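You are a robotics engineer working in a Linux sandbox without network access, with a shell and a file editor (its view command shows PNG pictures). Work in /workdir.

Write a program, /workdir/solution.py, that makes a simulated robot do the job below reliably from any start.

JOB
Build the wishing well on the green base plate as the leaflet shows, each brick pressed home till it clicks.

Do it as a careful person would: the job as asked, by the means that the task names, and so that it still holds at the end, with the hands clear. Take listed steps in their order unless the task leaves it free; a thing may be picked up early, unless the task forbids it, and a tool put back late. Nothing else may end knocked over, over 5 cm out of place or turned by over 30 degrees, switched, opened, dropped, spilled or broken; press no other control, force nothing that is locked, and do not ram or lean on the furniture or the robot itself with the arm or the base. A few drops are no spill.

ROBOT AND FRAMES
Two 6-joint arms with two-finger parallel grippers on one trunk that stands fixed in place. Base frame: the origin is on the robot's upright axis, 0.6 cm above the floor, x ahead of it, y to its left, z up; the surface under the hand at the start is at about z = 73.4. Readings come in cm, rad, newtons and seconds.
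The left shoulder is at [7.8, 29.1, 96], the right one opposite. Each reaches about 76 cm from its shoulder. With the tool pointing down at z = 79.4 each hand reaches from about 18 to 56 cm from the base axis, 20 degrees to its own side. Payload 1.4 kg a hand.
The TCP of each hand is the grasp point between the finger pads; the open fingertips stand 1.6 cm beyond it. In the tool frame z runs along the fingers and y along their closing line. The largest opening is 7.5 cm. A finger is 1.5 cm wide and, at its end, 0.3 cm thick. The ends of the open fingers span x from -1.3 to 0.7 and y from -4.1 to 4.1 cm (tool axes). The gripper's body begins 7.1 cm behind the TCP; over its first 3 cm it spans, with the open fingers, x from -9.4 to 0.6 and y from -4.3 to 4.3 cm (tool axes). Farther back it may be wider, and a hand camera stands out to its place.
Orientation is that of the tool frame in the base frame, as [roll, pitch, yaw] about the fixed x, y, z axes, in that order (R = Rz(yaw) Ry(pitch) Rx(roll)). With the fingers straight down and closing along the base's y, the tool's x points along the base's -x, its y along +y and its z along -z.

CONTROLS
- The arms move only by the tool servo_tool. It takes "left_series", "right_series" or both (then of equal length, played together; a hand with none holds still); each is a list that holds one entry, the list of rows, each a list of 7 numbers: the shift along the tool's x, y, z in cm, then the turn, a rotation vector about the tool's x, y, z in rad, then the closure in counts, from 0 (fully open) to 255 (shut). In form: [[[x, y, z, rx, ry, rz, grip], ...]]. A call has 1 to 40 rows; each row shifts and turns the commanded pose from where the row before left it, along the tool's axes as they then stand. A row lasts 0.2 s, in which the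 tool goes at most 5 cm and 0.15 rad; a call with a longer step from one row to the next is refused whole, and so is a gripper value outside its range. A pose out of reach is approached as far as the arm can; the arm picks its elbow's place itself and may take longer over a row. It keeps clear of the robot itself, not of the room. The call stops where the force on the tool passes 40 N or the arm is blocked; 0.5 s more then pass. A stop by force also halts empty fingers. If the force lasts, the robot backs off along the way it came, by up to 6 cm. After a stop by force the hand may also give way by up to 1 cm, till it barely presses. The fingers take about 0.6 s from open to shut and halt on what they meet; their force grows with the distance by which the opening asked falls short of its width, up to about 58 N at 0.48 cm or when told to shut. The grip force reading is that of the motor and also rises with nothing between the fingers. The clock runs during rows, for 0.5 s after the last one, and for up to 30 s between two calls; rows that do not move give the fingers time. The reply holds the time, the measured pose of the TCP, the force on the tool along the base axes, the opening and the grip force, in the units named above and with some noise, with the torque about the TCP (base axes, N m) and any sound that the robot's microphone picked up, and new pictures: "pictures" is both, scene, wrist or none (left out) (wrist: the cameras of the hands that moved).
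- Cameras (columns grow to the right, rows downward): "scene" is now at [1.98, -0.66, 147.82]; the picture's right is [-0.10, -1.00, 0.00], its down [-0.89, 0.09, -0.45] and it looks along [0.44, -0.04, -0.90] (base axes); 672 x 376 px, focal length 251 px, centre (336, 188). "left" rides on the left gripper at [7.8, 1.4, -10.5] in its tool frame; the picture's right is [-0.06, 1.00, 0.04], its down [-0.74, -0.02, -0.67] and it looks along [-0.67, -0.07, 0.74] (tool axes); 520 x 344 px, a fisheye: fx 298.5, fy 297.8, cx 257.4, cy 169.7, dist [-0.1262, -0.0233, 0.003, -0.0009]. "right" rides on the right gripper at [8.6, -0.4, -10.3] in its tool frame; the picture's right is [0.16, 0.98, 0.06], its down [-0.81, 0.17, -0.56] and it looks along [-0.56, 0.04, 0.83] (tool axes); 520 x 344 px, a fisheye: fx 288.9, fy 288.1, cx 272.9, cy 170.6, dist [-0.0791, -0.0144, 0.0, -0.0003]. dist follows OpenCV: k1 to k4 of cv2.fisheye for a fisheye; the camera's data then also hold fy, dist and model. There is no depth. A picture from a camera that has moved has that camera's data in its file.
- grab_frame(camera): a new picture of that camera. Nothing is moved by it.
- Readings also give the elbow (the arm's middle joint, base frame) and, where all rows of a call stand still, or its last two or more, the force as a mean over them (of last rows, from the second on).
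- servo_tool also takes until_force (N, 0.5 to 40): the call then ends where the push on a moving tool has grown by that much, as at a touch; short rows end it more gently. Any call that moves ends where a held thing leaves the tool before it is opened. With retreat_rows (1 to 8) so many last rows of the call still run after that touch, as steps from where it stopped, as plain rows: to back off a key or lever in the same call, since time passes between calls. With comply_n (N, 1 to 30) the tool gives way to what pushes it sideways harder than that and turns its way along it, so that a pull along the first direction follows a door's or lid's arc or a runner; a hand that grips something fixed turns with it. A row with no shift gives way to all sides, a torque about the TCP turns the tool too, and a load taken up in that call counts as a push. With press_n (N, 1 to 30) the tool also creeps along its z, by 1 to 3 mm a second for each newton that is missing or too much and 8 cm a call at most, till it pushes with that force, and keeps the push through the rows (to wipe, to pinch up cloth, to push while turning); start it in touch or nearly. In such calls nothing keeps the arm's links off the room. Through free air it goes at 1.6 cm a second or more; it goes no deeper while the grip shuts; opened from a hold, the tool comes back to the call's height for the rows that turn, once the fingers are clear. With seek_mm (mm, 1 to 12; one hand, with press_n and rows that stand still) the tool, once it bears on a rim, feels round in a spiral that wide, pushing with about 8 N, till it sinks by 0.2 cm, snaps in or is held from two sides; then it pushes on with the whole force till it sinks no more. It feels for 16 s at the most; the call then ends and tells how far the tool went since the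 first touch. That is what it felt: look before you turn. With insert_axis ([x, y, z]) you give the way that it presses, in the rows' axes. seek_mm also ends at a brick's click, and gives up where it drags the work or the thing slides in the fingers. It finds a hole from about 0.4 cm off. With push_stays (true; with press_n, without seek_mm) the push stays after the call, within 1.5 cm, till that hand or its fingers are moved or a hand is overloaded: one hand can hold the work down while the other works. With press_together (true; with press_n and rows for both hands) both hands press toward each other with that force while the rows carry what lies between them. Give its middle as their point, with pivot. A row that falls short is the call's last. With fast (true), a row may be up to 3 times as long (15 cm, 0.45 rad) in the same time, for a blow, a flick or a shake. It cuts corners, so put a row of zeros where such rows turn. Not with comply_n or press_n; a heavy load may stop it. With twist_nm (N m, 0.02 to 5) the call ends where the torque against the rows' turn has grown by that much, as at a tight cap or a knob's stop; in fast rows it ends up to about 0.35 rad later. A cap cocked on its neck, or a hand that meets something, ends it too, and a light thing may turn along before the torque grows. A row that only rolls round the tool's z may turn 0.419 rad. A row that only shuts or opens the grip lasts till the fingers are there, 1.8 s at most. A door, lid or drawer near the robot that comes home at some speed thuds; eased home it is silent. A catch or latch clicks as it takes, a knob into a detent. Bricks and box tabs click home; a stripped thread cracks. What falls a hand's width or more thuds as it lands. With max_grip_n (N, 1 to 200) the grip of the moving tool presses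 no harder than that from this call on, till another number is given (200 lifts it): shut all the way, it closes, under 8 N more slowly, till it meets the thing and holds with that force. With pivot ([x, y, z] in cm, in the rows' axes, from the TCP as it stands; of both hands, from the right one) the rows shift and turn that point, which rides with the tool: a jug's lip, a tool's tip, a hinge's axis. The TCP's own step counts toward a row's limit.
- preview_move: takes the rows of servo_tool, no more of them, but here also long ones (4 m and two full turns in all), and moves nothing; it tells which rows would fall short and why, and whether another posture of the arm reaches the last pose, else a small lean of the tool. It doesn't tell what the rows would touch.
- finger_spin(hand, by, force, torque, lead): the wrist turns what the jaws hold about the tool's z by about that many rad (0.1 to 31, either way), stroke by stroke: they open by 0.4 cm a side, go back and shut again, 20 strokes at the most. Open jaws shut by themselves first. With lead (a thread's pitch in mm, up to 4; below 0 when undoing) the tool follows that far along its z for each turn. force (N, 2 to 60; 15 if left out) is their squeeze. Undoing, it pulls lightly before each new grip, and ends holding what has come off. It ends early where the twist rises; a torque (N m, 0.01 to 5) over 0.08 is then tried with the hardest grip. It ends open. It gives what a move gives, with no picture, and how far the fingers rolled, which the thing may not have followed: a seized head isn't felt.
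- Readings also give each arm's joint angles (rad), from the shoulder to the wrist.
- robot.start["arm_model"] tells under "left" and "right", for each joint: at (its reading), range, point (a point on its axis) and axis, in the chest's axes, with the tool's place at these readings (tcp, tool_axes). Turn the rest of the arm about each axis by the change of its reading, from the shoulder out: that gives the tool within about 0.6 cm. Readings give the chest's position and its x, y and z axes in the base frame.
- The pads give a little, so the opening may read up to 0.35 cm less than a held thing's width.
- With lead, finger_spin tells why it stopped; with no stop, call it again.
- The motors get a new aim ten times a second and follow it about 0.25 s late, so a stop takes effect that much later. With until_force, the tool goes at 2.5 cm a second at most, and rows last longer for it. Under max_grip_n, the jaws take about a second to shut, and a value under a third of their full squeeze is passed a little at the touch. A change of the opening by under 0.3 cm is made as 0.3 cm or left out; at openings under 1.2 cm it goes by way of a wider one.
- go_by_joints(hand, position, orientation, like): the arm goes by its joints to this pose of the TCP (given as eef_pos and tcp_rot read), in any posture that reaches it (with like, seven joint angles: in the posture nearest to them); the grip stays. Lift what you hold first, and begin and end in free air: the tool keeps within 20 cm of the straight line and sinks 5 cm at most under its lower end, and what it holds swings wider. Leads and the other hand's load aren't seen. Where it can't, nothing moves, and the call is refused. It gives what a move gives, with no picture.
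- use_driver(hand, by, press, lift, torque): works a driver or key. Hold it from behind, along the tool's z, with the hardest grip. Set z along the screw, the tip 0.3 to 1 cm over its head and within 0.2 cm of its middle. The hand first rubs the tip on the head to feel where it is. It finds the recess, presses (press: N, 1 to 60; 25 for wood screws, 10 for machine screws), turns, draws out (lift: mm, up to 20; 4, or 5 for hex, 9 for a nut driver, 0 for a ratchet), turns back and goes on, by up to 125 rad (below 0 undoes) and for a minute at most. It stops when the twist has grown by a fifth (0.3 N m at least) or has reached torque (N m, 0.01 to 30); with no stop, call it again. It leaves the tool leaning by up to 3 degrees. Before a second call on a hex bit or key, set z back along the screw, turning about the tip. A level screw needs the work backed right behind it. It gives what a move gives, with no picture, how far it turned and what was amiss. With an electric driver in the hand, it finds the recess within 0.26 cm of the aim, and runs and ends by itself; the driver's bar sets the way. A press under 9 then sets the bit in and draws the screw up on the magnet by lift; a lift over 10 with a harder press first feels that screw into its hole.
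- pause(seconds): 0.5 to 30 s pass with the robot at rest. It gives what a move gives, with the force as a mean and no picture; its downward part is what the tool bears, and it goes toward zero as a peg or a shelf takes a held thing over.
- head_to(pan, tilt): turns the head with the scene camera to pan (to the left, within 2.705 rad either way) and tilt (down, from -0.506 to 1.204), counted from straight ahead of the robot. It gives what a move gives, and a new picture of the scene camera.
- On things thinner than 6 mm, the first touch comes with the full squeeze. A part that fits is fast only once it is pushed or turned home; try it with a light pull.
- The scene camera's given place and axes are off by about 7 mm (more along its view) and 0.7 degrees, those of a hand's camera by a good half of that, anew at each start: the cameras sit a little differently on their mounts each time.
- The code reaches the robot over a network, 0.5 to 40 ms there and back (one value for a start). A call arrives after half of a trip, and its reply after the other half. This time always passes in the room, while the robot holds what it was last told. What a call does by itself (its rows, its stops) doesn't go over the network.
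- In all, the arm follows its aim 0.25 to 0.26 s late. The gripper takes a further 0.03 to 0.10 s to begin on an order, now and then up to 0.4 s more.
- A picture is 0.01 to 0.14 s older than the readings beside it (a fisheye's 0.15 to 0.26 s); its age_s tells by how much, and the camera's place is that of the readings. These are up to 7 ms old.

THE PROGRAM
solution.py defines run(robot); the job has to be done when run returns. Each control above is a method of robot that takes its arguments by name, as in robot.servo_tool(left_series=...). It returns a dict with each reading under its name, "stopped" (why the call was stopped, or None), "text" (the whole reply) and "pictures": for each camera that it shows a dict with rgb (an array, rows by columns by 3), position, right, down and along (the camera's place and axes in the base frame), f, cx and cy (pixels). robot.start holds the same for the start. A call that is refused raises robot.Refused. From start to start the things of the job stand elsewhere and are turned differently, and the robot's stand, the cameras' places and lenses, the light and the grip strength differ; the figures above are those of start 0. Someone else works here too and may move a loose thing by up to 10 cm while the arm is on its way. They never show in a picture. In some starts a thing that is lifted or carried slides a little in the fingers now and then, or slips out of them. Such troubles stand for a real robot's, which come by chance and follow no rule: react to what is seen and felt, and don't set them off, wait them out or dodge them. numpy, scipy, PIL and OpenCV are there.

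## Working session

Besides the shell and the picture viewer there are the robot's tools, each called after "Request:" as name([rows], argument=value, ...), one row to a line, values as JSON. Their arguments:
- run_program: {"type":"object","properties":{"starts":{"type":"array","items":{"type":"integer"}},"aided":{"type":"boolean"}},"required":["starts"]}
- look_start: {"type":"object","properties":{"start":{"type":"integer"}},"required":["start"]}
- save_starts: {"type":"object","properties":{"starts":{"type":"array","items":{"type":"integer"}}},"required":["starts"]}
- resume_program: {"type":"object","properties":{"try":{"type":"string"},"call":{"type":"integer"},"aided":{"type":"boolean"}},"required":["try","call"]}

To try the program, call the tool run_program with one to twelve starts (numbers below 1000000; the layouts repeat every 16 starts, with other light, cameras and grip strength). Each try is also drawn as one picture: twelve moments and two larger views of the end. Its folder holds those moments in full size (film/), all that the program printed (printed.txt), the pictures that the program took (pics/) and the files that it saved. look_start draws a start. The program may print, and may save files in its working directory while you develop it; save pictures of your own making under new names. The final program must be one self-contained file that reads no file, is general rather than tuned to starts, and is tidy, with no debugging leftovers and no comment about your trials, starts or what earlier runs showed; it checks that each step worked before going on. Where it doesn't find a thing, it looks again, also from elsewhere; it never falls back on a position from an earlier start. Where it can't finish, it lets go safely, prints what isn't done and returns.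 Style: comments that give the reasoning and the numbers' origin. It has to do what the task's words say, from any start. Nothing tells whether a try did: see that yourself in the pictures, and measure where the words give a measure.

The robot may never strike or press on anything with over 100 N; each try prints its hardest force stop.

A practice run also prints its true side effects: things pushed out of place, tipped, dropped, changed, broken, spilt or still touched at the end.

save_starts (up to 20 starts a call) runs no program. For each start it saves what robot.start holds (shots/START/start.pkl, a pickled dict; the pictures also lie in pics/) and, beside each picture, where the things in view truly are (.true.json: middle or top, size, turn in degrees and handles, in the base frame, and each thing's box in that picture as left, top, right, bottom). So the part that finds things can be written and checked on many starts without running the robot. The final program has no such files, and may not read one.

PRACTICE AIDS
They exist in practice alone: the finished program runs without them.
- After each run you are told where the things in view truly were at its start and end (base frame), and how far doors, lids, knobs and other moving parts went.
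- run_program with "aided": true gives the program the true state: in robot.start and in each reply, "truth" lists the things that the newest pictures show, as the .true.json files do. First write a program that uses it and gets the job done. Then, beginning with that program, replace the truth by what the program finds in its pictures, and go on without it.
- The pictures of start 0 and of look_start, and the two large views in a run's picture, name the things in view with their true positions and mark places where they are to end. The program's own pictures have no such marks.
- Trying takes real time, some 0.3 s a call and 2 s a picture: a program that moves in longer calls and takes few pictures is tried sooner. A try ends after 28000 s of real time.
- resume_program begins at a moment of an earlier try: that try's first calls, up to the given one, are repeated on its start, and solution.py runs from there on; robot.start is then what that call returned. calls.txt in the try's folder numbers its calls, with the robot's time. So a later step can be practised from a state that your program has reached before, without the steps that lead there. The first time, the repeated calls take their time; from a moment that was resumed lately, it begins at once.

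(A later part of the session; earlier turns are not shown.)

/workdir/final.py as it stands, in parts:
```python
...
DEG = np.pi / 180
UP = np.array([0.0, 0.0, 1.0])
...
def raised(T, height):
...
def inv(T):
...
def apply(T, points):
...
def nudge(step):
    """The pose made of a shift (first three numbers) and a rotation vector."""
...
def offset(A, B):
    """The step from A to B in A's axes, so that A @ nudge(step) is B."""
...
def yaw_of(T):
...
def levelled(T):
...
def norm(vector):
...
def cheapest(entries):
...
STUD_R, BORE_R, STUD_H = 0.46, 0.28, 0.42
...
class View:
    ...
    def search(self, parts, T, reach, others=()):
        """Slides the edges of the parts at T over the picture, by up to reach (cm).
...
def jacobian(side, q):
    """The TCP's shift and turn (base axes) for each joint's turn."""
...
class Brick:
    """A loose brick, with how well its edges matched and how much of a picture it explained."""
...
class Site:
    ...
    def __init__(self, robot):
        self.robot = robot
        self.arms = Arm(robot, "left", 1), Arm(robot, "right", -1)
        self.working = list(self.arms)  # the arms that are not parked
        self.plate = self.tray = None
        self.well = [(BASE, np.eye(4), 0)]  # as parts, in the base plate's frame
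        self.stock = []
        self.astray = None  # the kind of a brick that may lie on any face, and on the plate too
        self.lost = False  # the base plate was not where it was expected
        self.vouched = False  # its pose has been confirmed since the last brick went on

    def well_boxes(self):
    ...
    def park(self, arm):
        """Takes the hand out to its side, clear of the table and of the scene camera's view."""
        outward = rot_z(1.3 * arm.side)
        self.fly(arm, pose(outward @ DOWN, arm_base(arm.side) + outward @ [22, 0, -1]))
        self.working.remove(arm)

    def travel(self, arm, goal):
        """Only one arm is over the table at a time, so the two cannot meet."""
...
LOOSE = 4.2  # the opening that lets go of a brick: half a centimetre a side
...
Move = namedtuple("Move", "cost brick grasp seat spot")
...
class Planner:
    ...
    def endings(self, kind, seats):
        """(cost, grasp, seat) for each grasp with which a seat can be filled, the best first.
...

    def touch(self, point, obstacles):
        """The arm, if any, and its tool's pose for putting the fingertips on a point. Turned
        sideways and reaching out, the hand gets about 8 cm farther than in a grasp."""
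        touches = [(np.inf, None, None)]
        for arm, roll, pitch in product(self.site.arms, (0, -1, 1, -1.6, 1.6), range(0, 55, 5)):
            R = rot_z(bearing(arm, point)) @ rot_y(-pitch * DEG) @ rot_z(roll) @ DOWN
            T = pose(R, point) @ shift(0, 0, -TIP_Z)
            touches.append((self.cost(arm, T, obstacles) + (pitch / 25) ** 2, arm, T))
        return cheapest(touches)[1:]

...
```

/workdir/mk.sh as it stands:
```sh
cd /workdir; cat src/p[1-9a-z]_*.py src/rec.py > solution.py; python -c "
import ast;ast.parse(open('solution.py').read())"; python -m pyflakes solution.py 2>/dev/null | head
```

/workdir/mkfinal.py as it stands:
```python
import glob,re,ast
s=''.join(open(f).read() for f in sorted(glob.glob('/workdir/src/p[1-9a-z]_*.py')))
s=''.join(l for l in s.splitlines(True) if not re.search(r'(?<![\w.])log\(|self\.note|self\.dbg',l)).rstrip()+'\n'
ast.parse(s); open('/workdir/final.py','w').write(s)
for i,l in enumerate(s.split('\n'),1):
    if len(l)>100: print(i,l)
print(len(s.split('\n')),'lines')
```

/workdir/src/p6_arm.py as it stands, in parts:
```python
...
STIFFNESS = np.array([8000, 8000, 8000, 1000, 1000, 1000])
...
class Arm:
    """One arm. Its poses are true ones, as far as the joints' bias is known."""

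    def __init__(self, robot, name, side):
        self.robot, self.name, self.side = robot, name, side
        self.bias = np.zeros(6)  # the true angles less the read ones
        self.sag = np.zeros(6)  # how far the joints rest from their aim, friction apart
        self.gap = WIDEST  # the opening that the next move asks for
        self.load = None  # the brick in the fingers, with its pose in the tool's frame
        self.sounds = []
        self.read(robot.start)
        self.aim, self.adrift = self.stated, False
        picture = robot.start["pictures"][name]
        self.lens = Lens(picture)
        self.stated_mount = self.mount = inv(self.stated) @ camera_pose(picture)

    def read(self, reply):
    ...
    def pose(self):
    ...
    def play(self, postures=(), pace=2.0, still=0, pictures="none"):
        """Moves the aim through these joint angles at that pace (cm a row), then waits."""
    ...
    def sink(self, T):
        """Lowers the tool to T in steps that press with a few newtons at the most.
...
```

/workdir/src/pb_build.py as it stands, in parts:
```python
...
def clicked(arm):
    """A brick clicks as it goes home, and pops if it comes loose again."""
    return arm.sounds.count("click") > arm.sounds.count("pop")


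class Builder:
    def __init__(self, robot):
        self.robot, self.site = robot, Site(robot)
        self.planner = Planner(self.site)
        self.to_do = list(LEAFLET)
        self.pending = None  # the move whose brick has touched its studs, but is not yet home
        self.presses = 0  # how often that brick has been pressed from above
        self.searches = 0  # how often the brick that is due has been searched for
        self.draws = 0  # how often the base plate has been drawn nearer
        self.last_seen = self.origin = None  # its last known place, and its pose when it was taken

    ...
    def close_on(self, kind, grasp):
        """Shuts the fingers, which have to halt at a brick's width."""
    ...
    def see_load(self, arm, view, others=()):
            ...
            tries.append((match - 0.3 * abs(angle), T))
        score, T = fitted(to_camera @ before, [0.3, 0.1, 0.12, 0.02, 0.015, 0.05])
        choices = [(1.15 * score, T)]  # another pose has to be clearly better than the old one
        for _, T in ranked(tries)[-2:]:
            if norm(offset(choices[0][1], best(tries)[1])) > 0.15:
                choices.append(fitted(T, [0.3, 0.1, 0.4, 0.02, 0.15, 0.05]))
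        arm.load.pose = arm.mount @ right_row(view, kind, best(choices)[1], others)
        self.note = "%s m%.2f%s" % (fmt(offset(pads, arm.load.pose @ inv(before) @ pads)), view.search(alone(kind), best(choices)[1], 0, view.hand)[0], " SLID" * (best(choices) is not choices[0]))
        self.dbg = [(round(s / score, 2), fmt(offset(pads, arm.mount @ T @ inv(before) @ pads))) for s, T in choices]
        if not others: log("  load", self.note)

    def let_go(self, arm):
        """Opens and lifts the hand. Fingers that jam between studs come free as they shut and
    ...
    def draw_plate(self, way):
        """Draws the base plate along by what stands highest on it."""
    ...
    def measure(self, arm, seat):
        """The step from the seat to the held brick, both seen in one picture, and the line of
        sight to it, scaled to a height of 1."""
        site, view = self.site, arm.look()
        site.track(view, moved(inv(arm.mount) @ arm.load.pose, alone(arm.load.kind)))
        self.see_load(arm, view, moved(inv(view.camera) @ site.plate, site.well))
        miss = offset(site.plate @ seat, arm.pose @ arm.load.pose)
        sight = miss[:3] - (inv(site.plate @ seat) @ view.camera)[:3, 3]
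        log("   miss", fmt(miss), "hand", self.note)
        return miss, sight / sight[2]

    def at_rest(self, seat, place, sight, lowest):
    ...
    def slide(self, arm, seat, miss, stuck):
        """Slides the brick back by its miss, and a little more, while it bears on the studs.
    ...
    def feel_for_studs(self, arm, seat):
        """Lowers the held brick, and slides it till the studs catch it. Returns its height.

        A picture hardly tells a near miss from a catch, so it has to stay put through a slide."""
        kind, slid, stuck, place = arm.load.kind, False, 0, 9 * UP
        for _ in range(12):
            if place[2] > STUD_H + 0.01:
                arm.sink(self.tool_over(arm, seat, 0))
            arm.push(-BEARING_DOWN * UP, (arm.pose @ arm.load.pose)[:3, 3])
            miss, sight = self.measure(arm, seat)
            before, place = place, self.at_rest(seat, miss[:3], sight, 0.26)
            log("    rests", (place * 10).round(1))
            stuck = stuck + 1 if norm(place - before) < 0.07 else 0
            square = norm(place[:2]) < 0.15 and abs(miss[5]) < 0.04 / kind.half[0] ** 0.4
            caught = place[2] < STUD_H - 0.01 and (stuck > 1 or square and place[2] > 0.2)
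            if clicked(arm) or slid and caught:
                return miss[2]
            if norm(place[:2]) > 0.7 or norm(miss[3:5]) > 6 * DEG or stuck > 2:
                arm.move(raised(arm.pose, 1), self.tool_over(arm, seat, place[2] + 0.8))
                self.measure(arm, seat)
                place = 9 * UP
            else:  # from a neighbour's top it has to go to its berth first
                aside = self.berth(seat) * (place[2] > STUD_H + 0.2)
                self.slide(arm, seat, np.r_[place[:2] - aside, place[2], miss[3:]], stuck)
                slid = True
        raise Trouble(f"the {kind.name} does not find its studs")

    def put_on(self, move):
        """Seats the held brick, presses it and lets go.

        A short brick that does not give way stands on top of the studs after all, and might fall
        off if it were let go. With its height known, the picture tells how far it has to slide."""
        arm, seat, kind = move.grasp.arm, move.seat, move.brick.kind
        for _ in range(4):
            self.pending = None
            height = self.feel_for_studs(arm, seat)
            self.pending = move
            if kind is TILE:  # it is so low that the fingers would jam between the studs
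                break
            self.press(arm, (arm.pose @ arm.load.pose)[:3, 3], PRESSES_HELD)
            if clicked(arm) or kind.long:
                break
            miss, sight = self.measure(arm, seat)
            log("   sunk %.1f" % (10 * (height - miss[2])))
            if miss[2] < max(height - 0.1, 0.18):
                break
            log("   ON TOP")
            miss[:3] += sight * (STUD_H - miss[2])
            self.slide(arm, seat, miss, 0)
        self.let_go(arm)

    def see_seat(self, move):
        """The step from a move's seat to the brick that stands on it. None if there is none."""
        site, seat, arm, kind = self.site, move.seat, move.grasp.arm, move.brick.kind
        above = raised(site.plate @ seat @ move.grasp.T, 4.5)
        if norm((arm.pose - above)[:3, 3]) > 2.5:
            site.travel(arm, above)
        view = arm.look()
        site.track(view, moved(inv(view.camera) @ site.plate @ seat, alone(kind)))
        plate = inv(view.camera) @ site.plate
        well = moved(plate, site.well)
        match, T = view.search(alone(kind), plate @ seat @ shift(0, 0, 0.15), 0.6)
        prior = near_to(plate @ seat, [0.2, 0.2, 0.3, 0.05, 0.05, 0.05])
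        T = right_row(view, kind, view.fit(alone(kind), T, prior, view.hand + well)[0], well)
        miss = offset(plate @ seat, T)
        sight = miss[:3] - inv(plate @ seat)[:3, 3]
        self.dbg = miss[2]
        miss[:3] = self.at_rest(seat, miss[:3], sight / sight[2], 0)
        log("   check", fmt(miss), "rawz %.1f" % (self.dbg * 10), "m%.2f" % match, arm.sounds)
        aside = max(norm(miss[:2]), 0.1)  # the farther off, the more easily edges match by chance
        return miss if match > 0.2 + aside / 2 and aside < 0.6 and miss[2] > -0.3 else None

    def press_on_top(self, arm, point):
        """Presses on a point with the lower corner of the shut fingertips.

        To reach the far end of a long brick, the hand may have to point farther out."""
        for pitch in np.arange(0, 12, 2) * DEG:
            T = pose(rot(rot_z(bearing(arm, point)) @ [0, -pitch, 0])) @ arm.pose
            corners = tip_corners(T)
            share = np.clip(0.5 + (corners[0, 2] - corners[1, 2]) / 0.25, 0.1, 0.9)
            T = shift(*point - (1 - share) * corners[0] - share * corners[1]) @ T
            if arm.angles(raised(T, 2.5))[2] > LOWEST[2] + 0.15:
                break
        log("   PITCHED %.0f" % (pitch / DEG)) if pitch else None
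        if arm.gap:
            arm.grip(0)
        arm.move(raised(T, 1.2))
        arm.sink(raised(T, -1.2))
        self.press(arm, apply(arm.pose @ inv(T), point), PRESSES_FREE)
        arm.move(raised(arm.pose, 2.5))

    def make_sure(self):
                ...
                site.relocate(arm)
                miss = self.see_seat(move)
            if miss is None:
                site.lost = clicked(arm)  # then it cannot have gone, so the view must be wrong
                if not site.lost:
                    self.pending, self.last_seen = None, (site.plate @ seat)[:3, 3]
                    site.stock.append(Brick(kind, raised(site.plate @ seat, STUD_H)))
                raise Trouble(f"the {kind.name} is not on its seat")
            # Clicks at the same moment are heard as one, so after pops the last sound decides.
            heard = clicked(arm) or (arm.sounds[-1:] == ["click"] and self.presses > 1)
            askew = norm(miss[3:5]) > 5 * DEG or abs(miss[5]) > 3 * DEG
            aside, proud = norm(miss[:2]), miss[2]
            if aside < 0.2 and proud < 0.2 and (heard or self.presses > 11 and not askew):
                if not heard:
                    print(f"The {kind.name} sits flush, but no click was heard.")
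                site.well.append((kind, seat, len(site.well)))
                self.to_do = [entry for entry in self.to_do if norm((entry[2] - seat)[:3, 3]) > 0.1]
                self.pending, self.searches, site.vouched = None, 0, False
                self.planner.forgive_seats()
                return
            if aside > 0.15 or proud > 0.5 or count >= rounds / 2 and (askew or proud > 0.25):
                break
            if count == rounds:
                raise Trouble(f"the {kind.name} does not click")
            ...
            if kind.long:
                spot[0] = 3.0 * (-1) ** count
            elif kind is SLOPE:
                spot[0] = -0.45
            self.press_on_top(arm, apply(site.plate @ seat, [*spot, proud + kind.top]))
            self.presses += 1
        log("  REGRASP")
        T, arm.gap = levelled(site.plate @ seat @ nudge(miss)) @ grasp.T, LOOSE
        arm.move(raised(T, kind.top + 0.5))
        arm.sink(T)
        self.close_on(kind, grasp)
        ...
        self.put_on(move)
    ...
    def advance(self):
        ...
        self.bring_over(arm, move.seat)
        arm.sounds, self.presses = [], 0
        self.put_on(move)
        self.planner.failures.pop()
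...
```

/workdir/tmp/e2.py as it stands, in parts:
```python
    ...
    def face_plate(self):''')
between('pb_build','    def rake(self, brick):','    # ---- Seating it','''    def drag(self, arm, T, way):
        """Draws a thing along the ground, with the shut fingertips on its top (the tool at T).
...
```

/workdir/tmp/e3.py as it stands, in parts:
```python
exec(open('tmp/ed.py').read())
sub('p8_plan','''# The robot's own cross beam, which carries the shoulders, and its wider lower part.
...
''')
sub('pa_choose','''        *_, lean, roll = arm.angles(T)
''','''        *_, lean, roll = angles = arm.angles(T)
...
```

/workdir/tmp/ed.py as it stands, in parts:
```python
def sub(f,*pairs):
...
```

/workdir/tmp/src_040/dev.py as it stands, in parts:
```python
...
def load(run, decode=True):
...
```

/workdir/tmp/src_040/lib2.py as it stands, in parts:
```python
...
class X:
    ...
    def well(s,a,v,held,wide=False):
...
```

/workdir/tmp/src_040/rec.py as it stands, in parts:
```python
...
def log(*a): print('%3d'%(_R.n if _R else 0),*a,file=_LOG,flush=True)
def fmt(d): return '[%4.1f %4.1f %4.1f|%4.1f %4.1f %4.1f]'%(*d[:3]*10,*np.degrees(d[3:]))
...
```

View /workdir/tmp/m.png

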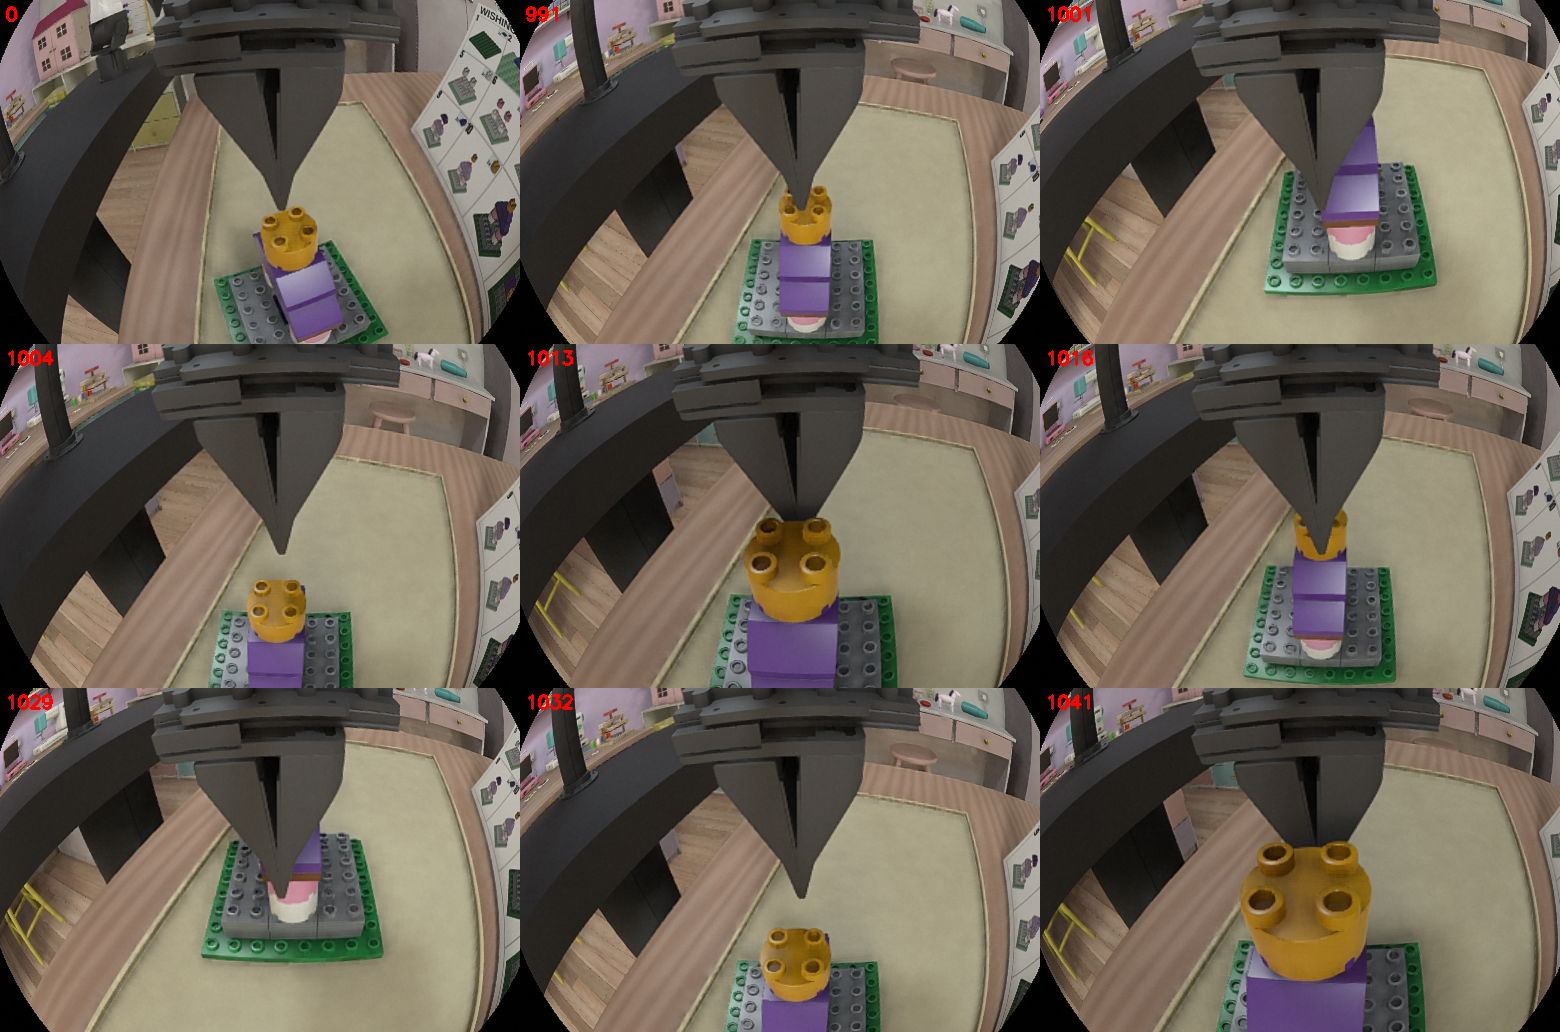

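```bash
cd /workdir && cat > tmp/e13.py <<'EOF'
def exp(B):
    site=B.site; arm=site.working[0]
    kind,seat,_=site.well.pop()
    ends=[(c+((g.tilt-10)/10)**2+9*abs((s@g.T)[0,1]),g,s) for c,g,s in B.planner.endings(kind,[seat]) if g.arm is arm]
    _,grasp,seat=cheapest(ends)
    move=Move(0,Brick(kind,site.plate@seat),grasp,seat,None)
    arm.gap=LOOSE
    site.travel(arm,raised(site.plate@seat@grasp.T,4.5))
    for sign in (1,-1):
        miss=B.see_seat(move)
        T, arm.gap = levelled(site.plate @ seat @ nudge(miss)) @ grasp.T, LOOSE
        arm.move(raised(T, kind.top + 0.5)); arm.sink(T); B.close_on(kind, grasp)
        arm.load=Brick(kind,inv(grasp.T))
        q=arm.q
        for M in (10,20,30,40,50,60,70,85,100):
            point=(arm.pose@arm.load.pose)[:3,3]; force=-10*UP
            wrench=np.r_[force,np.cross(point-arm.pose[:3,3],force)+sign*M*site.plate[:3,1]]
            arm.play([arm.q+jacobian(arm.side,arm.q+arm.bias).T@wrench/STIFFNESS],0.6,1)
            log('  M',sign*M,arm.sounds)
            with suppress(Trouble):
                m=B.measure(arm,seat)[0]
            if norm(m[3:5])>9*DEG: break
        arm.play([q],0.6,1)
        B.let_go(arm)
        miss=B.see_seat(move)
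        arm.sounds=['pop']*3
        B.press_on_top(arm, apply(site.plate @ seat, [0,0, kind.top]))
        arm.sounds=[]
    B.see_seat(move)
EOF
export OMP_NUM_THREADS=1 OPENBLAS_NUM_THREADS=1; python mkexp.py 034_start192 989 tmp/e13.py tmp/src_034
```

```text
(no output)
```

Request:
resume_program(try="034_start192", call=989)

```text
start 192: the program ran to its end; ended at 1469 s after 87 calls; force stops 0; side effects: the hand isn't clear of well; picture: runs/042_start192/film.png
truly, at the start (base frame, cm): green base plate middle [39.9, -12.0, 74.4], turned 104.0 degrees; blue two-by-two building tile middle [46.9, -25.9, 74.2], turned 93.0 degrees; grey two-by-six brick middle [39.0, -46.3, 75.1], turned 16.0 degrees; grey two-by-six brick middle [39.0, 10.8, 75.1], turned -143.0 degrees; grey two-by-two brick middle [52.5, -23.0, 75.1], turned 155.0 degrees; grey two-by-two brick middle [42.6, 7.0, 75.1], turned 121.0 degrees; white round brick middle [49.4, -3.3, 75.1], turned -71.0 degrees; white round brick middle [23.6, 13.5, 74.6], turned 141.0 degrees; pink round brick middle [53.5, -30.9, 75.1], turned 161.0 degrees; pink round brick middle [31.0, 20.2, 75.1], turned 69.0 degrees; brown two-by-six building plate middle [34.7, -25.7, 74.4], turned 142.0 degrees; purple two-by-two brick middle [49.1, 11.2, 75.1], turned -43.0 degrees; purple two-by-two sloped brick middle [35.6, 0.2, 75.1], turned 19.0 degrees; purple two-by-two sloped brick middle [50.8, 17.6, 75.1], turned -24.0 degrees; purple two-by-two sloped brick middle [24.1, 26.2, 74.6], turned 130.0 degrees; purple two-by-two sloped brick middle [43.8, 31.9, 74.6], turned -135.0 degrees
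truly, at the end (base frame, cm): green base plate middle [38.0, -13.2, 74.4], turned 107.0 degrees; blue two-by-two building tile middle [38.0, -13.2, 74.9], turned 107.0 degrees; grey two-by-six brick middle [34.9, -14.2, 75.7], turned 107.0 degrees; grey two-by-six brick middle [41.0, -12.3, 75.7], turned -73.0 degrees; grey two-by-two brick middle [39.0, -16.3, 75.7], turned 108.0 degrees; white round brick middle [38.9, -16.3, 77.6], turned -72.0 degrees; white round brick middle [37.0, -10.2, 77.6], turned 17.0 degrees; pink round brick middle [38.9, -16.3, 79.6], turned 18.0 degrees; brown two-by-six building plate middle [38.0, -13.2, 80.8], turned -73.0 degrees; purple two-by-two sloped brick middle [37.5, -11.7, 84.0], turned 107.0 degrees; purple two-by-two sloped brick middle [38.9, -16.3, 82.1], turned -73.0 degrees; purple two-by-two sloped brick middle [38.4, -14.8, 84.0], turned -73.0 degrees; purple two-by-two sloped brick middle [37.0, -10.2, 82.1], turned 107.0 degrees; yellow round brick middle [37.9, -13.2, 86.0], turned -162.0 degrees; activity tray middle [42.4, -12.9, 74.0], turned -89.0 degrees; leaflet middle [68.9, -6.8, 86.7], turned -94.0 degrees
```

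```bash
cd /workdir && cat $(ls -d runs/042*)/exp.txt | sed 's/ hand \[.*\] m/ m/' | cut -c1-150; tail -5 runs/042*/printed.txt
```

```text
991    check [-0.6  0.0  0.0|-0.4  0.9  0.4] rawz -0.8 m0.70 ['pop', 'click']
999   M 10 ['pop', 'click']
1000    miss [ 0.4  0.2 -0.5| 0.1  0.0 -0.9] m0.44
1001   M 20 ['pop', 'click']
1002    miss [ 0.5  0.2 -0.5| 0.1 -0.0 -1.0] m0.44
1003   M 30 ['pop', 'click']
1004    miss [ 0.5  0.2 -0.5|-0.1  0.1 -1.3] m0.44
1005   M 40 ['pop', 'click']
1006    miss [ 0.4  0.1 -0.5|-0.2  0.1 -1.0] m0.43
1007   M 50 ['pop', 'click']
1008    miss [ 0.5  0.2 -0.6|-0.2  0.2 -1.1] m0.44
1009   M 60 ['pop', 'click']
1010    miss [ 0.5  0.1 -0.4|-0.6  0.4 -1.1] m0.45
1011       !  heard: pop
1011   M 70 ['pop', 'click', 'pop']
1012    miss [ 0.5  0.2 -0.3|-0.7  0.7 -1.0] m0.44
1013       !  heard: pop
1013   M 85 ['pop', 'click', 'pop', 'pop']
1014    miss [ 0.7  0.2 -0.4|-0.9  1.1 -0.8] m0.44
1015   M 100 ['pop', 'click', 'pop', 'pop']
1016    miss [ 0.7  0.1 -0.3|-0.9  1.4 -0.4] m0.45
1021    check [-0.1 -0.1  0.0|-1.3  0.8 -0.6] rawz -0.4 m0.68 ['pop', 'click', 'pop', 'pop']
1026       !  heard: click
1030    press 36 [] [-4.2 -2.3 -7. ]
1034    check [-0.2 -0.0  0.0|-0.8  0.4  0.0] rawz -0.1 m0.66 []
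1042   M -10 []
1043    miss [ 0.6  0.3 -0.4| 0.4  0.1  0.5] m0.43
1044   M -20 []
1045    miss [ 0.5  0.2 -0.2| 0.5 -0.0  0.3] m0.43
1046   M -30 []
1047    miss [ 0.6  0.2 -0.4| 0.4 -0.1  0.3] m0.45
1048   M -40 []
1049    miss [ 0.7  0.2 -0.4| 0.5 -0.1  0.1] m0.46
1050   M -50 []
1051    miss [ 0.8  0.3 -0.4| 0.7 -0.1  0.3] m0.45
1052   M -60 []
1053    miss [ 0.6  0.2 -0.2| 0.8 -0.1  0.4] m0.45
1054   M -70 []
1055    miss [ 0.4  0.1 -0.2| 0.4 -0.2  0.2] m0.45
1056       !  heard: pop
1056   M -85 ['pop']
1057    miss [ 0.5  0.1 -0.1| 0.2 -0.8 -0.4] m0.45
1058       !  heard: pop
1058   M -100 ['pop', 'pop']
1059    miss [ 0.4  0.0 -0.0| 0.1 -1.0 -0.5] m0.45
1064    check [-0.0 -0.0  0.0|-0.4  0.7 -1.1] rawz -0.4 m0.68 ['pop', 'pop']
1070       !  heard: click
1072    press 36 ['click'] [-3.1 -3.7 -7.4]
1076    check [-0.4 -0.1  0.0|-1.0 -0.1 -0.1] rawz -0.4 m0.69 []
1076 END sim 1469 s cpu 9 s real 244 s
```

```bash
cd /workdir && cat tmp/ed.py && python - <<'EOF'
exec(open('tmp/ed.py').read())
sub('p6_arm','''    def __init__(self, robot, name, side):
        self.robot, self.name, self.side = robot, name, side
''','''    def __init__(self, robot, name, side, sounds):
        self.robot, self.name, self.side = robot, name, side
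        self.sounds = sounds  # the clicks and pops heard of late; both arms share the list
''','''        self.sounds = []
''','')
sub('p9_site','''        self.robot = robot
        self.arms = Arm(robot, "left", 1), Arm(robot, "right", -1)
''','''        self.robot, sounds = robot, []
        self.arms = Arm(robot, "left", 1, sounds), Arm(robot, "right", -1, sounds)
''','''        self.vouched = False  # its pose has been confirmed since the last brick went on
''','''        self.vouched = False  # the working arm has confirmed its pose since the last brick went on
''','''        self.working.remove(arm)
''','''        self.working.remove(arm)
        self.vouched = False
''')
sub('pa_choose','''    def touch(self, point, obstacles):
''','''    def for_pressing(self, move):
        """The move with the grasp that is best for pressing hard, unless its own is nearly as good.

        The wrist of a hand that reaches far out gives way before the force is there."""
        ways = [(cost + ((grasp.tilt - 10) / 10) ** 2 + 1.5 * (grasp is not move.grasp),
                 move._replace(grasp=grasp, seat=seat))
                for cost, grasp, seat in self.endings(move.brick.kind, [move.seat])]
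        return cheapest(ways)[1] if ways else move

    def touch(self, point, obstacles):
''')
sub('pb_build','''    return arm.sounds.count("click") > arm.sounds.count("pop")
''','''    return arm.sounds.count("click") > arm.sounds.count("pop")


def discount_click(arm, height):
    """A click was another brick's if the one that is due is seen well above its seat."""
    if clicked(arm) and height > 0.28:
        log("   FOREIGN click", arm.sounds)
        arm.sounds.clear()
''','''        log("   miss", fmt(miss), "hand", self.note)
''','''        log("   miss", fmt(miss), "hand", self.note)
        discount_click(arm, miss[2])
''','''[(round(s / score, 2),''','''[(round(s / (score + 1e-9), 2),''',
'''            if clicked(arm) or kind.long:
''','''            if arm.gap or clicked(arm) or kind.long:
''','''            self.slide(arm, seat, miss, 0)
        self.let_go(arm)
''','''            self.slide(arm, seat, miss, 0)
        self.let_go(arm)
        if not clicked(arm):
            self.pending = self.planner.for_pressing(move)
            log("   PRESSER", self.pending.grasp.arm.name, self.pending.grasp.tilt) if self.pending.grasp is not move.grasp else None
''','''        if norm((arm.pose - above)[:3, 3]) > 2.5:
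''','''        step = offset(arm.pose, above)
        if norm(step[:3]) > 2.5 or norm(step[3:]) > 7 * DEG:
''','''    def press_on_top(self, arm, point):
        """Presses on a point with the lower corner of the shut fingertips.

        To reach the far end of a long brick, the hand may have to point farther out."""
        for pitch in np.arange(0, 12, 2) * DEG:
''','''    def press_on_top(self, grasp, point):
        """Presses on a point with the lower corner of the shut fingertips.

        To reach the far end of a long brick, the hand may have to point farther out. Beyond 25
        degrees in all, its wrist would bend so far that the robot took it for blocked."""
        arm = grasp.arm
        for pitch in np.arange(0, min(12, 26 - grasp.tilt), 2) * DEG:
''','''            # Clicks at the same moment are heard as one, so after pops the last sound decides.
''','''            discount_click(arm, miss[2])
            # A brick on two others pops off each but clicks only once, so the last sound may decide.
''','''                site.well.append((kind, seat, len(site.well)))
''','''                arm.sounds[:] = [] if clicked(arm) else ["pop"]  # a click may still be to come
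                site.well.append((kind, seat, len(site.well)))
''','''                spot[0] = 3.0 * (-1) ** count
''','''                spot[0] = 3.0 * (-1) ** self.presses
''','''            self.press_on_top(arm, apply(site.plate @ seat, [*spot, proud + kind.top]))
            self.presses += 1
''','''            self.presses += 1
            self.press_on_top(grasp, apply(site.plate @ seat, [*spot, proud + kind.top]))
''','''        arm.sounds, self.presses = [], 0
''','''        self.presses = 0
''')
EOF
python - <<'EOF'
import glob,re,collections
rows=[];st=[]
for run in sorted(sum((glob.glob('/workdir/runs/0%d_*'%k) for k in (28,29,30,34,40)),[])):
    L=open(run+'/exp.txt').read().split('\n')
    for i,l in enumerate(L):
        if ' check ' in l and l.count('click')>l.count('pop'):
            v=list(map(float,re.findall(r'-?\d+\.\d',l.split('|')[0])))
            if v[2]>1.4: rows.append((v[2],run[-13:],l.strip()[:100]))
        if re.search(r'slide 2 ',l): st.append((run[-13:],[re.sub(r' hand \[.*\] m',' m',re.sub(' +',' ',x)) for x in L[i-2:i+7] if 'miss' not in x]))
for r in sorted(rows)[::-1]:
    if '228' not in r[1]: print(r)
print(len(st))
for s in st: print(s[0],' ;'.join(s[1])[:260])
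EOF
```

```text
def sub(f,*pairs):
    s=open(f'/workdir/src/{f}.py').read()
    for a,b in zip(pairs[::2],pairs[1::2]):
        assert s.count(a)==1,(f,a,s.count(a)); s=s.replace(a,b)
    open(f'/workdir/src/{f}.py','w').write(s)
def between(f,a,b,new):
    s=open(f'/workdir/src/{f}.py').read(); i=s.index(a); j=s.index(b,i) if b else len(s)
    open(f'/workdir/src/{f}.py','w').write(s[:i]+new+s[j:])
(1.5, 's/028_start76', "779    check [-0.3 -0.1  1.5|-1.0  4.7  0.5] rawz -1.0 m0.62 ['click']")
(1.5, '/040_start196', "430    check [ 0.0  0.5  1.5| 1.9 -0.7 -0.1] rawz 1.6 m0.44 ['click']")
11
s/028_start70 736 rests [ 1.1 -0.1 4.2] ;741 slide 2 2.3 [-6.7 0.6 -0.8] ;743 rests [ 0.3 -0.5 4.2] ;747 slide 0 1.7 [-2.3 3.1 -0.4] ;749 rests [ 0.3 -0.5 4.2] ;753 slide 1 1.7 [-1.1 2.8 -0.1]
s/028_start70 755 rests [ 0.5 -0.5 4.2] ;761 slide 2 3 [-8.8 0.5 0.3] ;763 rests [ 0.4 -0.5 4.2] ;768 rests [ 3.1 -0.3 4.2] ;771 slide 0 1.2 [-4.6 0.1 -0.6]
s/028_start75 949 rests [1. 0.4 4.2] ;954 slide 2 2.3 [-4.3 1.3 -0.1] ;956 rests [0.9 0.6 4.2] ;962 rests [2.5 0.2 4.2] ;966 slide 0 1.7 [-3.9 0.4 -0.1]
/029_start138 808 rests [0.8 0.2 4.2] ;813 slide 2 2.3 [-4.1 0.8 0.1] ;815 rests [1.2 0.2 4.2] ;822 rests [5.4 3. 4.2] ;825 slide 0 1.2 [-8. -4.9 -0.8]
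/030_start149 833 rests [ 0.5 -0.2 4.2] ;838 slide 2 2.3 [-6.1 -0.5 -0.6] ;840 rests [ 0.5 -0.2 3.9] ;843 press 23 [] [-6.1 -1.8 -4.5] ;849 check [ 0.5 -0.3 3.9|-0.5 -0.8 -0.8] rawz 2.3 m0.64 [] ;858 ! heard: click ;858 press 25 ['click'] [-6. -0.9 -7.8]
/030_start150 194 rests [ 1.1 -0. 4.2] ;199 slide 2 2.3 [-7.3 -0.9 -0.4] ;201 rests [ 0.1 -0.4 3.3] ;204 press 23 [] [-2.4 -0.5 -4.4] ;210 check [ 0.0 -0.2 3.0| 0.9 0.3 -0.1] rawz 3.1 m0.60 [] ;219 press 36 [] [ -6.7 -1.1 -14.2] ;224 check [-0.1 -0.2 3.0| 0.3 3.8 -0.2] rawz
/034_start196 224 rests [-2.8 -0.9 4.2] ;226 slide 2 0.8 [ 6.6 -0.5 -0.5] ;228 rests [-2.8 -0.9 4.2] ;233 rests [-0.8 -0.7 1.8] ;235 slide 0 0.8 [5.5 1.5 0. ]
/034_start202 385 rests [ 0.2 -2.4 4.2] ;389 slide 2 1.7 [-3.8 -1. -0.8] ;391 rests [ 0.1 -2.3 4.2] ;396 rests [ 0.5 -1.5 4.2] ;398 slide 0 0.8 [-1. 3.1 0. ]
/040_start196 510 rests [ 1.3 -3.9 19.2] ;515 slide 2 2.3 [-13. 0.6 -3.2] ;519 rests [ 0.1 -3.8 4.2] ;522 slide 0 1.2 [-0.1 6.3 -1.2] ;524 rests [-0.1 0.2 3.3] ;527 press 23 [] [-1.2 -1.5 -8.8]
/040_start225 809 rests [1.8 0.5 4.2] ;813 slide 2 1.7 [-5.6 1.4 0.1] ;815 rests [1.7 0.7 4.2] ;820 rests [1.9 0.7 4.2] ;823 slide 0 1.2 [-4.5 -2.4 -0.1]
/040_start225 831 rests [1.1 0.5 4.2] ;836 slide 2 2.3 [-7.6 -0.5 -0.4] ;838 rests [0.6 0.3 4.2] ;843 rests [0.8 0.4 4.2] ;846 slide 0 1.2 [-2.7 -1.8 -1.2]
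```

```bash
cd /workdir && python - <<'EOF'
exec(open('tmp/ed.py').read())
sub('pb_build','''        A picture hardly tells a near miss from a catch, so it has to stay put through a slide."""
''','''        A picture hardly tells a near miss from a catch, so it has to stay put through a slide.
        If it has stayed put through two, more of them would only drag the base plate along."""
''','''            caught = place[2] < STUD_H - 0.01 and (stuck > 1 or square and place[2] > 0.2)
''','''            low, near = place[2] < STUD_H - 0.01, norm(place - STUD_H * UP) < 0.2
            caught = low and square and place[2] > 0.2 or stuck > 1 and (low or near)
''')
EOF
cat > tmp/e14.py <<'EOF'
def exp(B):
    site=B.site
    p0=site.plate.copy()
    for way in ([1.6,0,0],[1.6,0,0],[1.13,-1.13,0],[0,-1.6,0],[0,-1.6,0],[0,-3,0],[0,-3,0],[0,-1.6,0]):
        B.draw_plate(np.array(way)); log('NOW',(site.plate-p0)[:3,3],yaw_of(site.plate)/DEG)
    for arm in site.working[:]: site.park(arm)
EOF
export OMP_NUM_THREADS=1 OPENBLAS_NUM_THREADS=1; python mkexp.py 034_start192 989 tmp/e14.py tmp/src_034
```

```text
(no output)
```

Request:
resume_program(try="034_start192", call=989)

```text
start 192: the program ran to its end; ended at 1479 s after 94 calls; force stops 0; side effects: none; picture: runs/043_start192/film.png
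truly, at the start (base frame, cm): green base plate middle [39.9, -12.0, 74.4], turned 104.0 degrees; blue two-by-two building tile middle [46.9, -25.9, 74.2], turned 93.0 degrees; grey two-by-six brick middle [39.0, -46.3, 75.1], turned 16.0 degrees; grey two-by-six brick middle [39.0, 10.8, 75.1], turned -143.0 degrees; grey two-by-two brick middle [52.5, -23.0, 75.1], turned 155.0 degrees; grey two-by-two brick middle [42.6, 7.0, 75.1], turned 121.0 degrees; white round brick middle [49.4, -3.3, 75.1], turned -71.0 degrees; white round brick middle [23.6, 13.5, 74.6], turned 141.0 degrees; pink round brick middle [53.5, -30.9, 75.1], turned 161.0 degrees; pink round brick middle [31.0, 20.2, 75.1], turned 69.0 degrees; brown two-by-six building plate middle [34.7, -25.7, 74.4], turned 142.0 degrees; purple two-by-two brick middle [49.1, 11.2, 75.1], turned -43.0 degrees; purple two-by-two sloped brick middle [35.6, 0.2, 75.1], turned 19.0 degrees; purple two-by-two sloped brick middle [50.8, 17.6, 75.1], turned -24.0 degrees; purple two-by-two sloped brick middle [24.1, 26.2, 74.6], turned 130.0 degrees; purple two-by-two sloped brick middle [43.8, 31.9, 74.6], turned -135.0 degrees
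truly, at the end (base frame, cm): green base plate middle [39.8, -20.5, 74.4], turned 108.0 degrees; blue two-by-two building tile middle [39.8, -20.5, 74.9], turned 108.0 degrees; grey two-by-six brick middle [36.8, -21.5, 75.7], turned 108.0 degrees; grey two-by-six brick middle [42.8, -19.4, 75.7], turned -72.0 degrees; grey two-by-two brick middle [38.8, -17.4, 75.7], turned -162.0 degrees; grey two-by-two brick middle [40.8, -23.5, 75.7], turned 109.0 degrees; white round brick middle [40.8, -23.5, 77.6], turned -71.0 degrees; white round brick middle [38.8, -17.4, 77.6], turned 18.0 degrees; pink round brick middle [40.8, -23.5, 79.6], turned 19.0 degrees; brown two-by-six building plate middle [39.8, -20.5, 80.8], turned -72.0 degrees; purple two-by-two sloped brick middle [39.3, -19.0, 84.0], turned 108.0 degrees; purple two-by-two sloped brick middle [40.8, -23.5, 82.1], turned -72.0 degrees; purple two-by-two sloped brick middle [40.3, -22.0, 84.0], turned -72.0 degrees; purple two-by-two sloped brick middle [38.8, -17.4, 82.1], turned 109.0 degrees; yellow round brick middle [39.8, -20.5, 86.0], turned -161.0 degrees
```

```bash
cd /workdir && cat $(ls -d runs/043*)/exp.txt | sed 's/ hand \[.*\] m/ m/' | cut -c1-150; tail -5 runs/043*/printed.txt
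```

```text
998   raked [1.6 0.  0. ] [-0.08 -0.1  -0.42] [ 0.68 -0.11 -0.01]
1001    relocate 0.99 [-0.12 -0.03 -0.07]
1001 NOW [ 0.62 -0.32 -0.02] 108.4563645536699
1009   raked [1.6 0.  0. ] [ 0.03 -0.06  0.09] [ 0.69 -0.28 -0.01]
1012    relocate 1.01 [-0.15 -0.09 -0.06]
1012 NOW [ 1.14 -0.42 -0.07] 108.63111836653768
1020   raked [ 1.13 -1.13  0.  ] [ 0.01 -0.16  0.11] [ 0.6  -0.69  0.02]
1023    relocate 1.00 [-0.06 -0.24 -0.05]
1023 NOW [ 1.68 -1.04 -0.05] 108.70355574442415
1031   raked [ 0.  -1.6  0. ] [ 0.   -0.07  0.08] [ 0.1  -0.84  0.04]
1034    relocate 1.00 [ 0.03 -0.12 -0.07]
1034 NOW [ 1.78 -1.73 -0.06] 108.75372468494042
1042   raked [ 0.  -1.6  0. ] [-0.12 -0.08  0.09] [ 0.06 -0.82  0.04]
1045    relocate 0.99 [-0.04 -0.12 -0.05]
1045 NOW [ 1.78 -2.39 -0.07] 108.91630334811155
1055   raked [ 0 -3  0] [-0.1  -0.1   0.12] [ 0.   -2.57  0.01]
1058    relocate 1.01 [-0.15 -0.02 -0.04]
1058 NOW [ 1.63 -4.74 -0.08] 109.89298456907056
1067   raked [ 0 -3  0] [0.   0.01 0.08] [ 0.08 -2.33 -0.01]
1070    relocate 1.01 [-0.11  0.   -0.06]
1070 NOW [ 1.59 -6.79 -0.08] 110.00000049327888
1079   raked [ 0.  -1.6  0. ] [-0.08 -0.1   0.04] [ 0.   -1.05  0.01]
1082    relocate 1.01 [-0.04 -0.04 -0.03]
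1082 NOW [ 1.58 -7.57 -0.07] 109.96154473626561
1083 END sim 1479 s cpu 5 s real 136 s
```

```bash
cd /workdir && sh mk.sh && python -c "import ast;ast.parse(open('solution.py').read())" && rm -rf tmp/src_044 && cp -r src tmp/src_044 && python mkfinal.py && python tmp/lint.py final.py | grep -v "'side'"; diff tmp/final_035.py final.py | head -220
```

```text
2241             # A brick on two others pops off each but clicks only once, so the last sound may decide.
2374 lines
UNDEFINED .Brick.top self
unused global run
unused attrs set()
self attrs undefined set()
854c854
<     def __init__(self, robot, name, side):
---
>     def __init__(self, robot, name, side, sounds):
855a856
>         self.sounds = sounds  # the clicks and pops heard of late; both arms share the list
860d860
<         self.sounds = []
892c892,894
<             end = np.clip(q + self.sag, LOWEST - 0.03, HIGHEST + 0.03)
---
>             # Its neighbours make up for what the elbow may not stretch, or the hand would dip.
>             relief = max(LOWEST[2] - 0.03 - (q + self.sag)[2], 0) * np.array([0, 0.5, 0, 0.5, 0, 0])
>             end = np.clip(q + self.sag - relief, LOWEST - 0.03, HIGHEST + 0.03)
1289,1290c1291,1292
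<         self.robot = robot
<         self.arms = Arm(robot, "left", 1), Arm(robot, "right", -1)
---
>         self.robot, sounds = robot, []
>         self.arms = Arm(robot, "left", 1, sounds), Arm(robot, "right", -1, sounds)
1297c1299
<         self.vouched = False  # its pose has been confirmed since the last brick went on
---
>         self.vouched = False  # the working arm has confirmed its pose since the last brick went on
1331a1334
>         self.vouched = False
1398a1402,1405
>         _, sure, T, _ = best(found)
>         if sure < 0.92:  # a hard press can make it slide by just about a row
>             for x, y in ((1, 0), (-1, 0), (0, 1), (0, -1)):
>                 found += fits(levelled(view.camera @ T) @ grid(x, y, 0))
1406c1413
<         if sure < (0.9 if jump > 0.8 else 0.4 if self.vouched else 0.7 + 0.25 * jump):
---
>         if sure < (0.9 if jump > 0.8 else 0.55 if self.vouched else 0.7 + 0.25 * jump):
1725a1733,1741
>     def for_pressing(self, move):
>         """The move with the grasp that is best for pressing hard, unless its own is nearly as good.
> 
>         The wrist of a hand that reaches far out gives way before the force is there."""
>         ways = [(cost + ((grasp.tilt - 10) / 10) ** 2 + 1.5 * (grasp is not move.grasp),
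>                  move._replace(grasp=grasp, seat=seat))
>                 for cost, grasp, seat in self.endings(move.brick.kind, [move.seat])]
>         return cheapest(ways)[1] if ways else move
> 
1801a1818,1823
> def discount_click(arm, height):
>     """A click was another brick's if the one that is due is seen well above its seat."""
>     if clicked(arm) and height > 0.28:
>         arm.sounds.clear()
> 
> 
2035a2058
>         discount_click(arm, miss[2])
2109c2132,2133
<         A picture hardly tells a near miss from a catch, so it has to stay put through a slide."""
---
>         A picture hardly tells a near miss from a catch, so it has to stay put through a slide.
>         If it has stayed put through two, more of them would only drag the base plate along."""
2119c2143,2144
<             caught = place[2] < STUD_H - 0.01 and (stuck > 1 or square and place[2] > 0.2)
---
>             low, near = place[2] < STUD_H - 0.01, norm(place - STUD_H * UP) < 0.2
>             caught = low and square and place[2] > 0.2 or stuck > 1 and (low or near)
2145c2170
<             if clicked(arm) or kind.long:
---
>             if arm.gap or clicked(arm) or kind.long:
2152a2178,2179
>         if not clicked(arm):
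>             self.pending = self.planner.for_pressing(move)
2154,2156c2181,2188
<     def see_seat(self, arm, kind, seat):
<         """The step from a seat to the brick that stands on it. None if there is none."""
<         site, view = self.site, arm.look()
---
>     def see_seat(self, move):
>         """The step from a move's seat to the brick that stands on it. None if there is none."""
>         site, seat, arm, kind = self.site, move.seat, move.grasp.arm, move.brick.kind
>         above = raised(site.plate @ seat @ move.grasp.T, 4.5)
>         step = offset(arm.pose, above)
>         if norm(step[:3]) > 2.5 or norm(step[3:]) > 7 * DEG:
>             site.travel(arm, above)
>         view = arm.look()
2169,2173c2201,2213
<     def press_on_top(self, arm, point):
<         """Presses on a point with the lower corner of the shut fingertips."""
<         corners = tip_corners(arm.pose)
<         share = np.clip(0.5 + (corners[0, 2] - corners[1, 2]) / 0.25, 0.1, 0.9)
<         T = shift(*point - (1 - share) * corners[0] - share * corners[1]) @ arm.pose
---
>     def press_on_top(self, grasp, point):
>         """Presses on a point with the lower corner of the shut fingertips.
> 
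>         To reach the far end of a long brick, the hand may have to point farther out. Beyond 25
>         degrees in all, its wrist would bend so far that the robot took it for blocked."""
>         arm = grasp.arm
>         for pitch in np.arange(0, min(12, 26 - grasp.tilt), 2) * DEG:
>             T = pose(rot(rot_z(bearing(arm, point)) @ [0, -pitch, 0])) @ arm.pose
>             corners = tip_corners(T)
>             share = np.clip(0.5 + (corners[0, 2] - corners[1, 2]) / 0.25, 0.1, 0.9)
>             T = shift(*point - (1 - share) * corners[0] - share * corners[1]) @ T
>             if arm.angles(raised(T, 2.5))[2] > LOWEST[2] + 0.15:
>                 break
2190,2193c2230,2233
<             above = raised(site.plate @ seat @ grasp.T, 4.5)
<             if norm((arm.pose - above)[:3, 3]) > 2.5:
<                 site.travel(arm, above)
<             miss = self.see_seat(arm, kind, seat)
---
>             miss = self.see_seat(move)
>             if miss is None:  # taken for loose by mistake, it would lift the base plate along
>                 site.relocate(arm)
>                 miss = self.see_seat(move)
2200c2240,2241
<             # Clicks at the same moment are heard as one, so after pops the last sound decides.
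---
>             discount_click(arm, miss[2])
>             # A brick on two others pops off each but clicks only once, so the last sound may decide.
2206a2248
>                 arm.sounds[:] = [] if clicked(arm) else ["pop"]  # a click may still be to come
2218c2260
<                 spot[0] = 3.0 * (-1) ** count
---
>                 spot[0] = 3.0 * (-1) ** self.presses
2221d2262
<             self.press_on_top(arm, apply(site.plate @ seat, [*spot, proud + kind.top]))
2222a2264
>             self.press_on_top(grasp, apply(site.plate @ seat, [*spot, proud + kind.top]))
2255c2297
<         arm.sounds, self.presses = [], 0
---
>         self.presses = 0
```

```bash
cd /workdir && python - <<'EOF'
exec(open('tmp/ed.py').read())
sub('pb_build',"# A brick on two others pops off each but clicks only once, so the last sound may decide.","# A brick on two others pops off each but clicks once, so the last sound may decide.")
EOF
sh mk.sh && rm -rf tmp/src_044 && cp -r src tmp/src_044 && python mkfinal.py
```

```text
2374 lines
```

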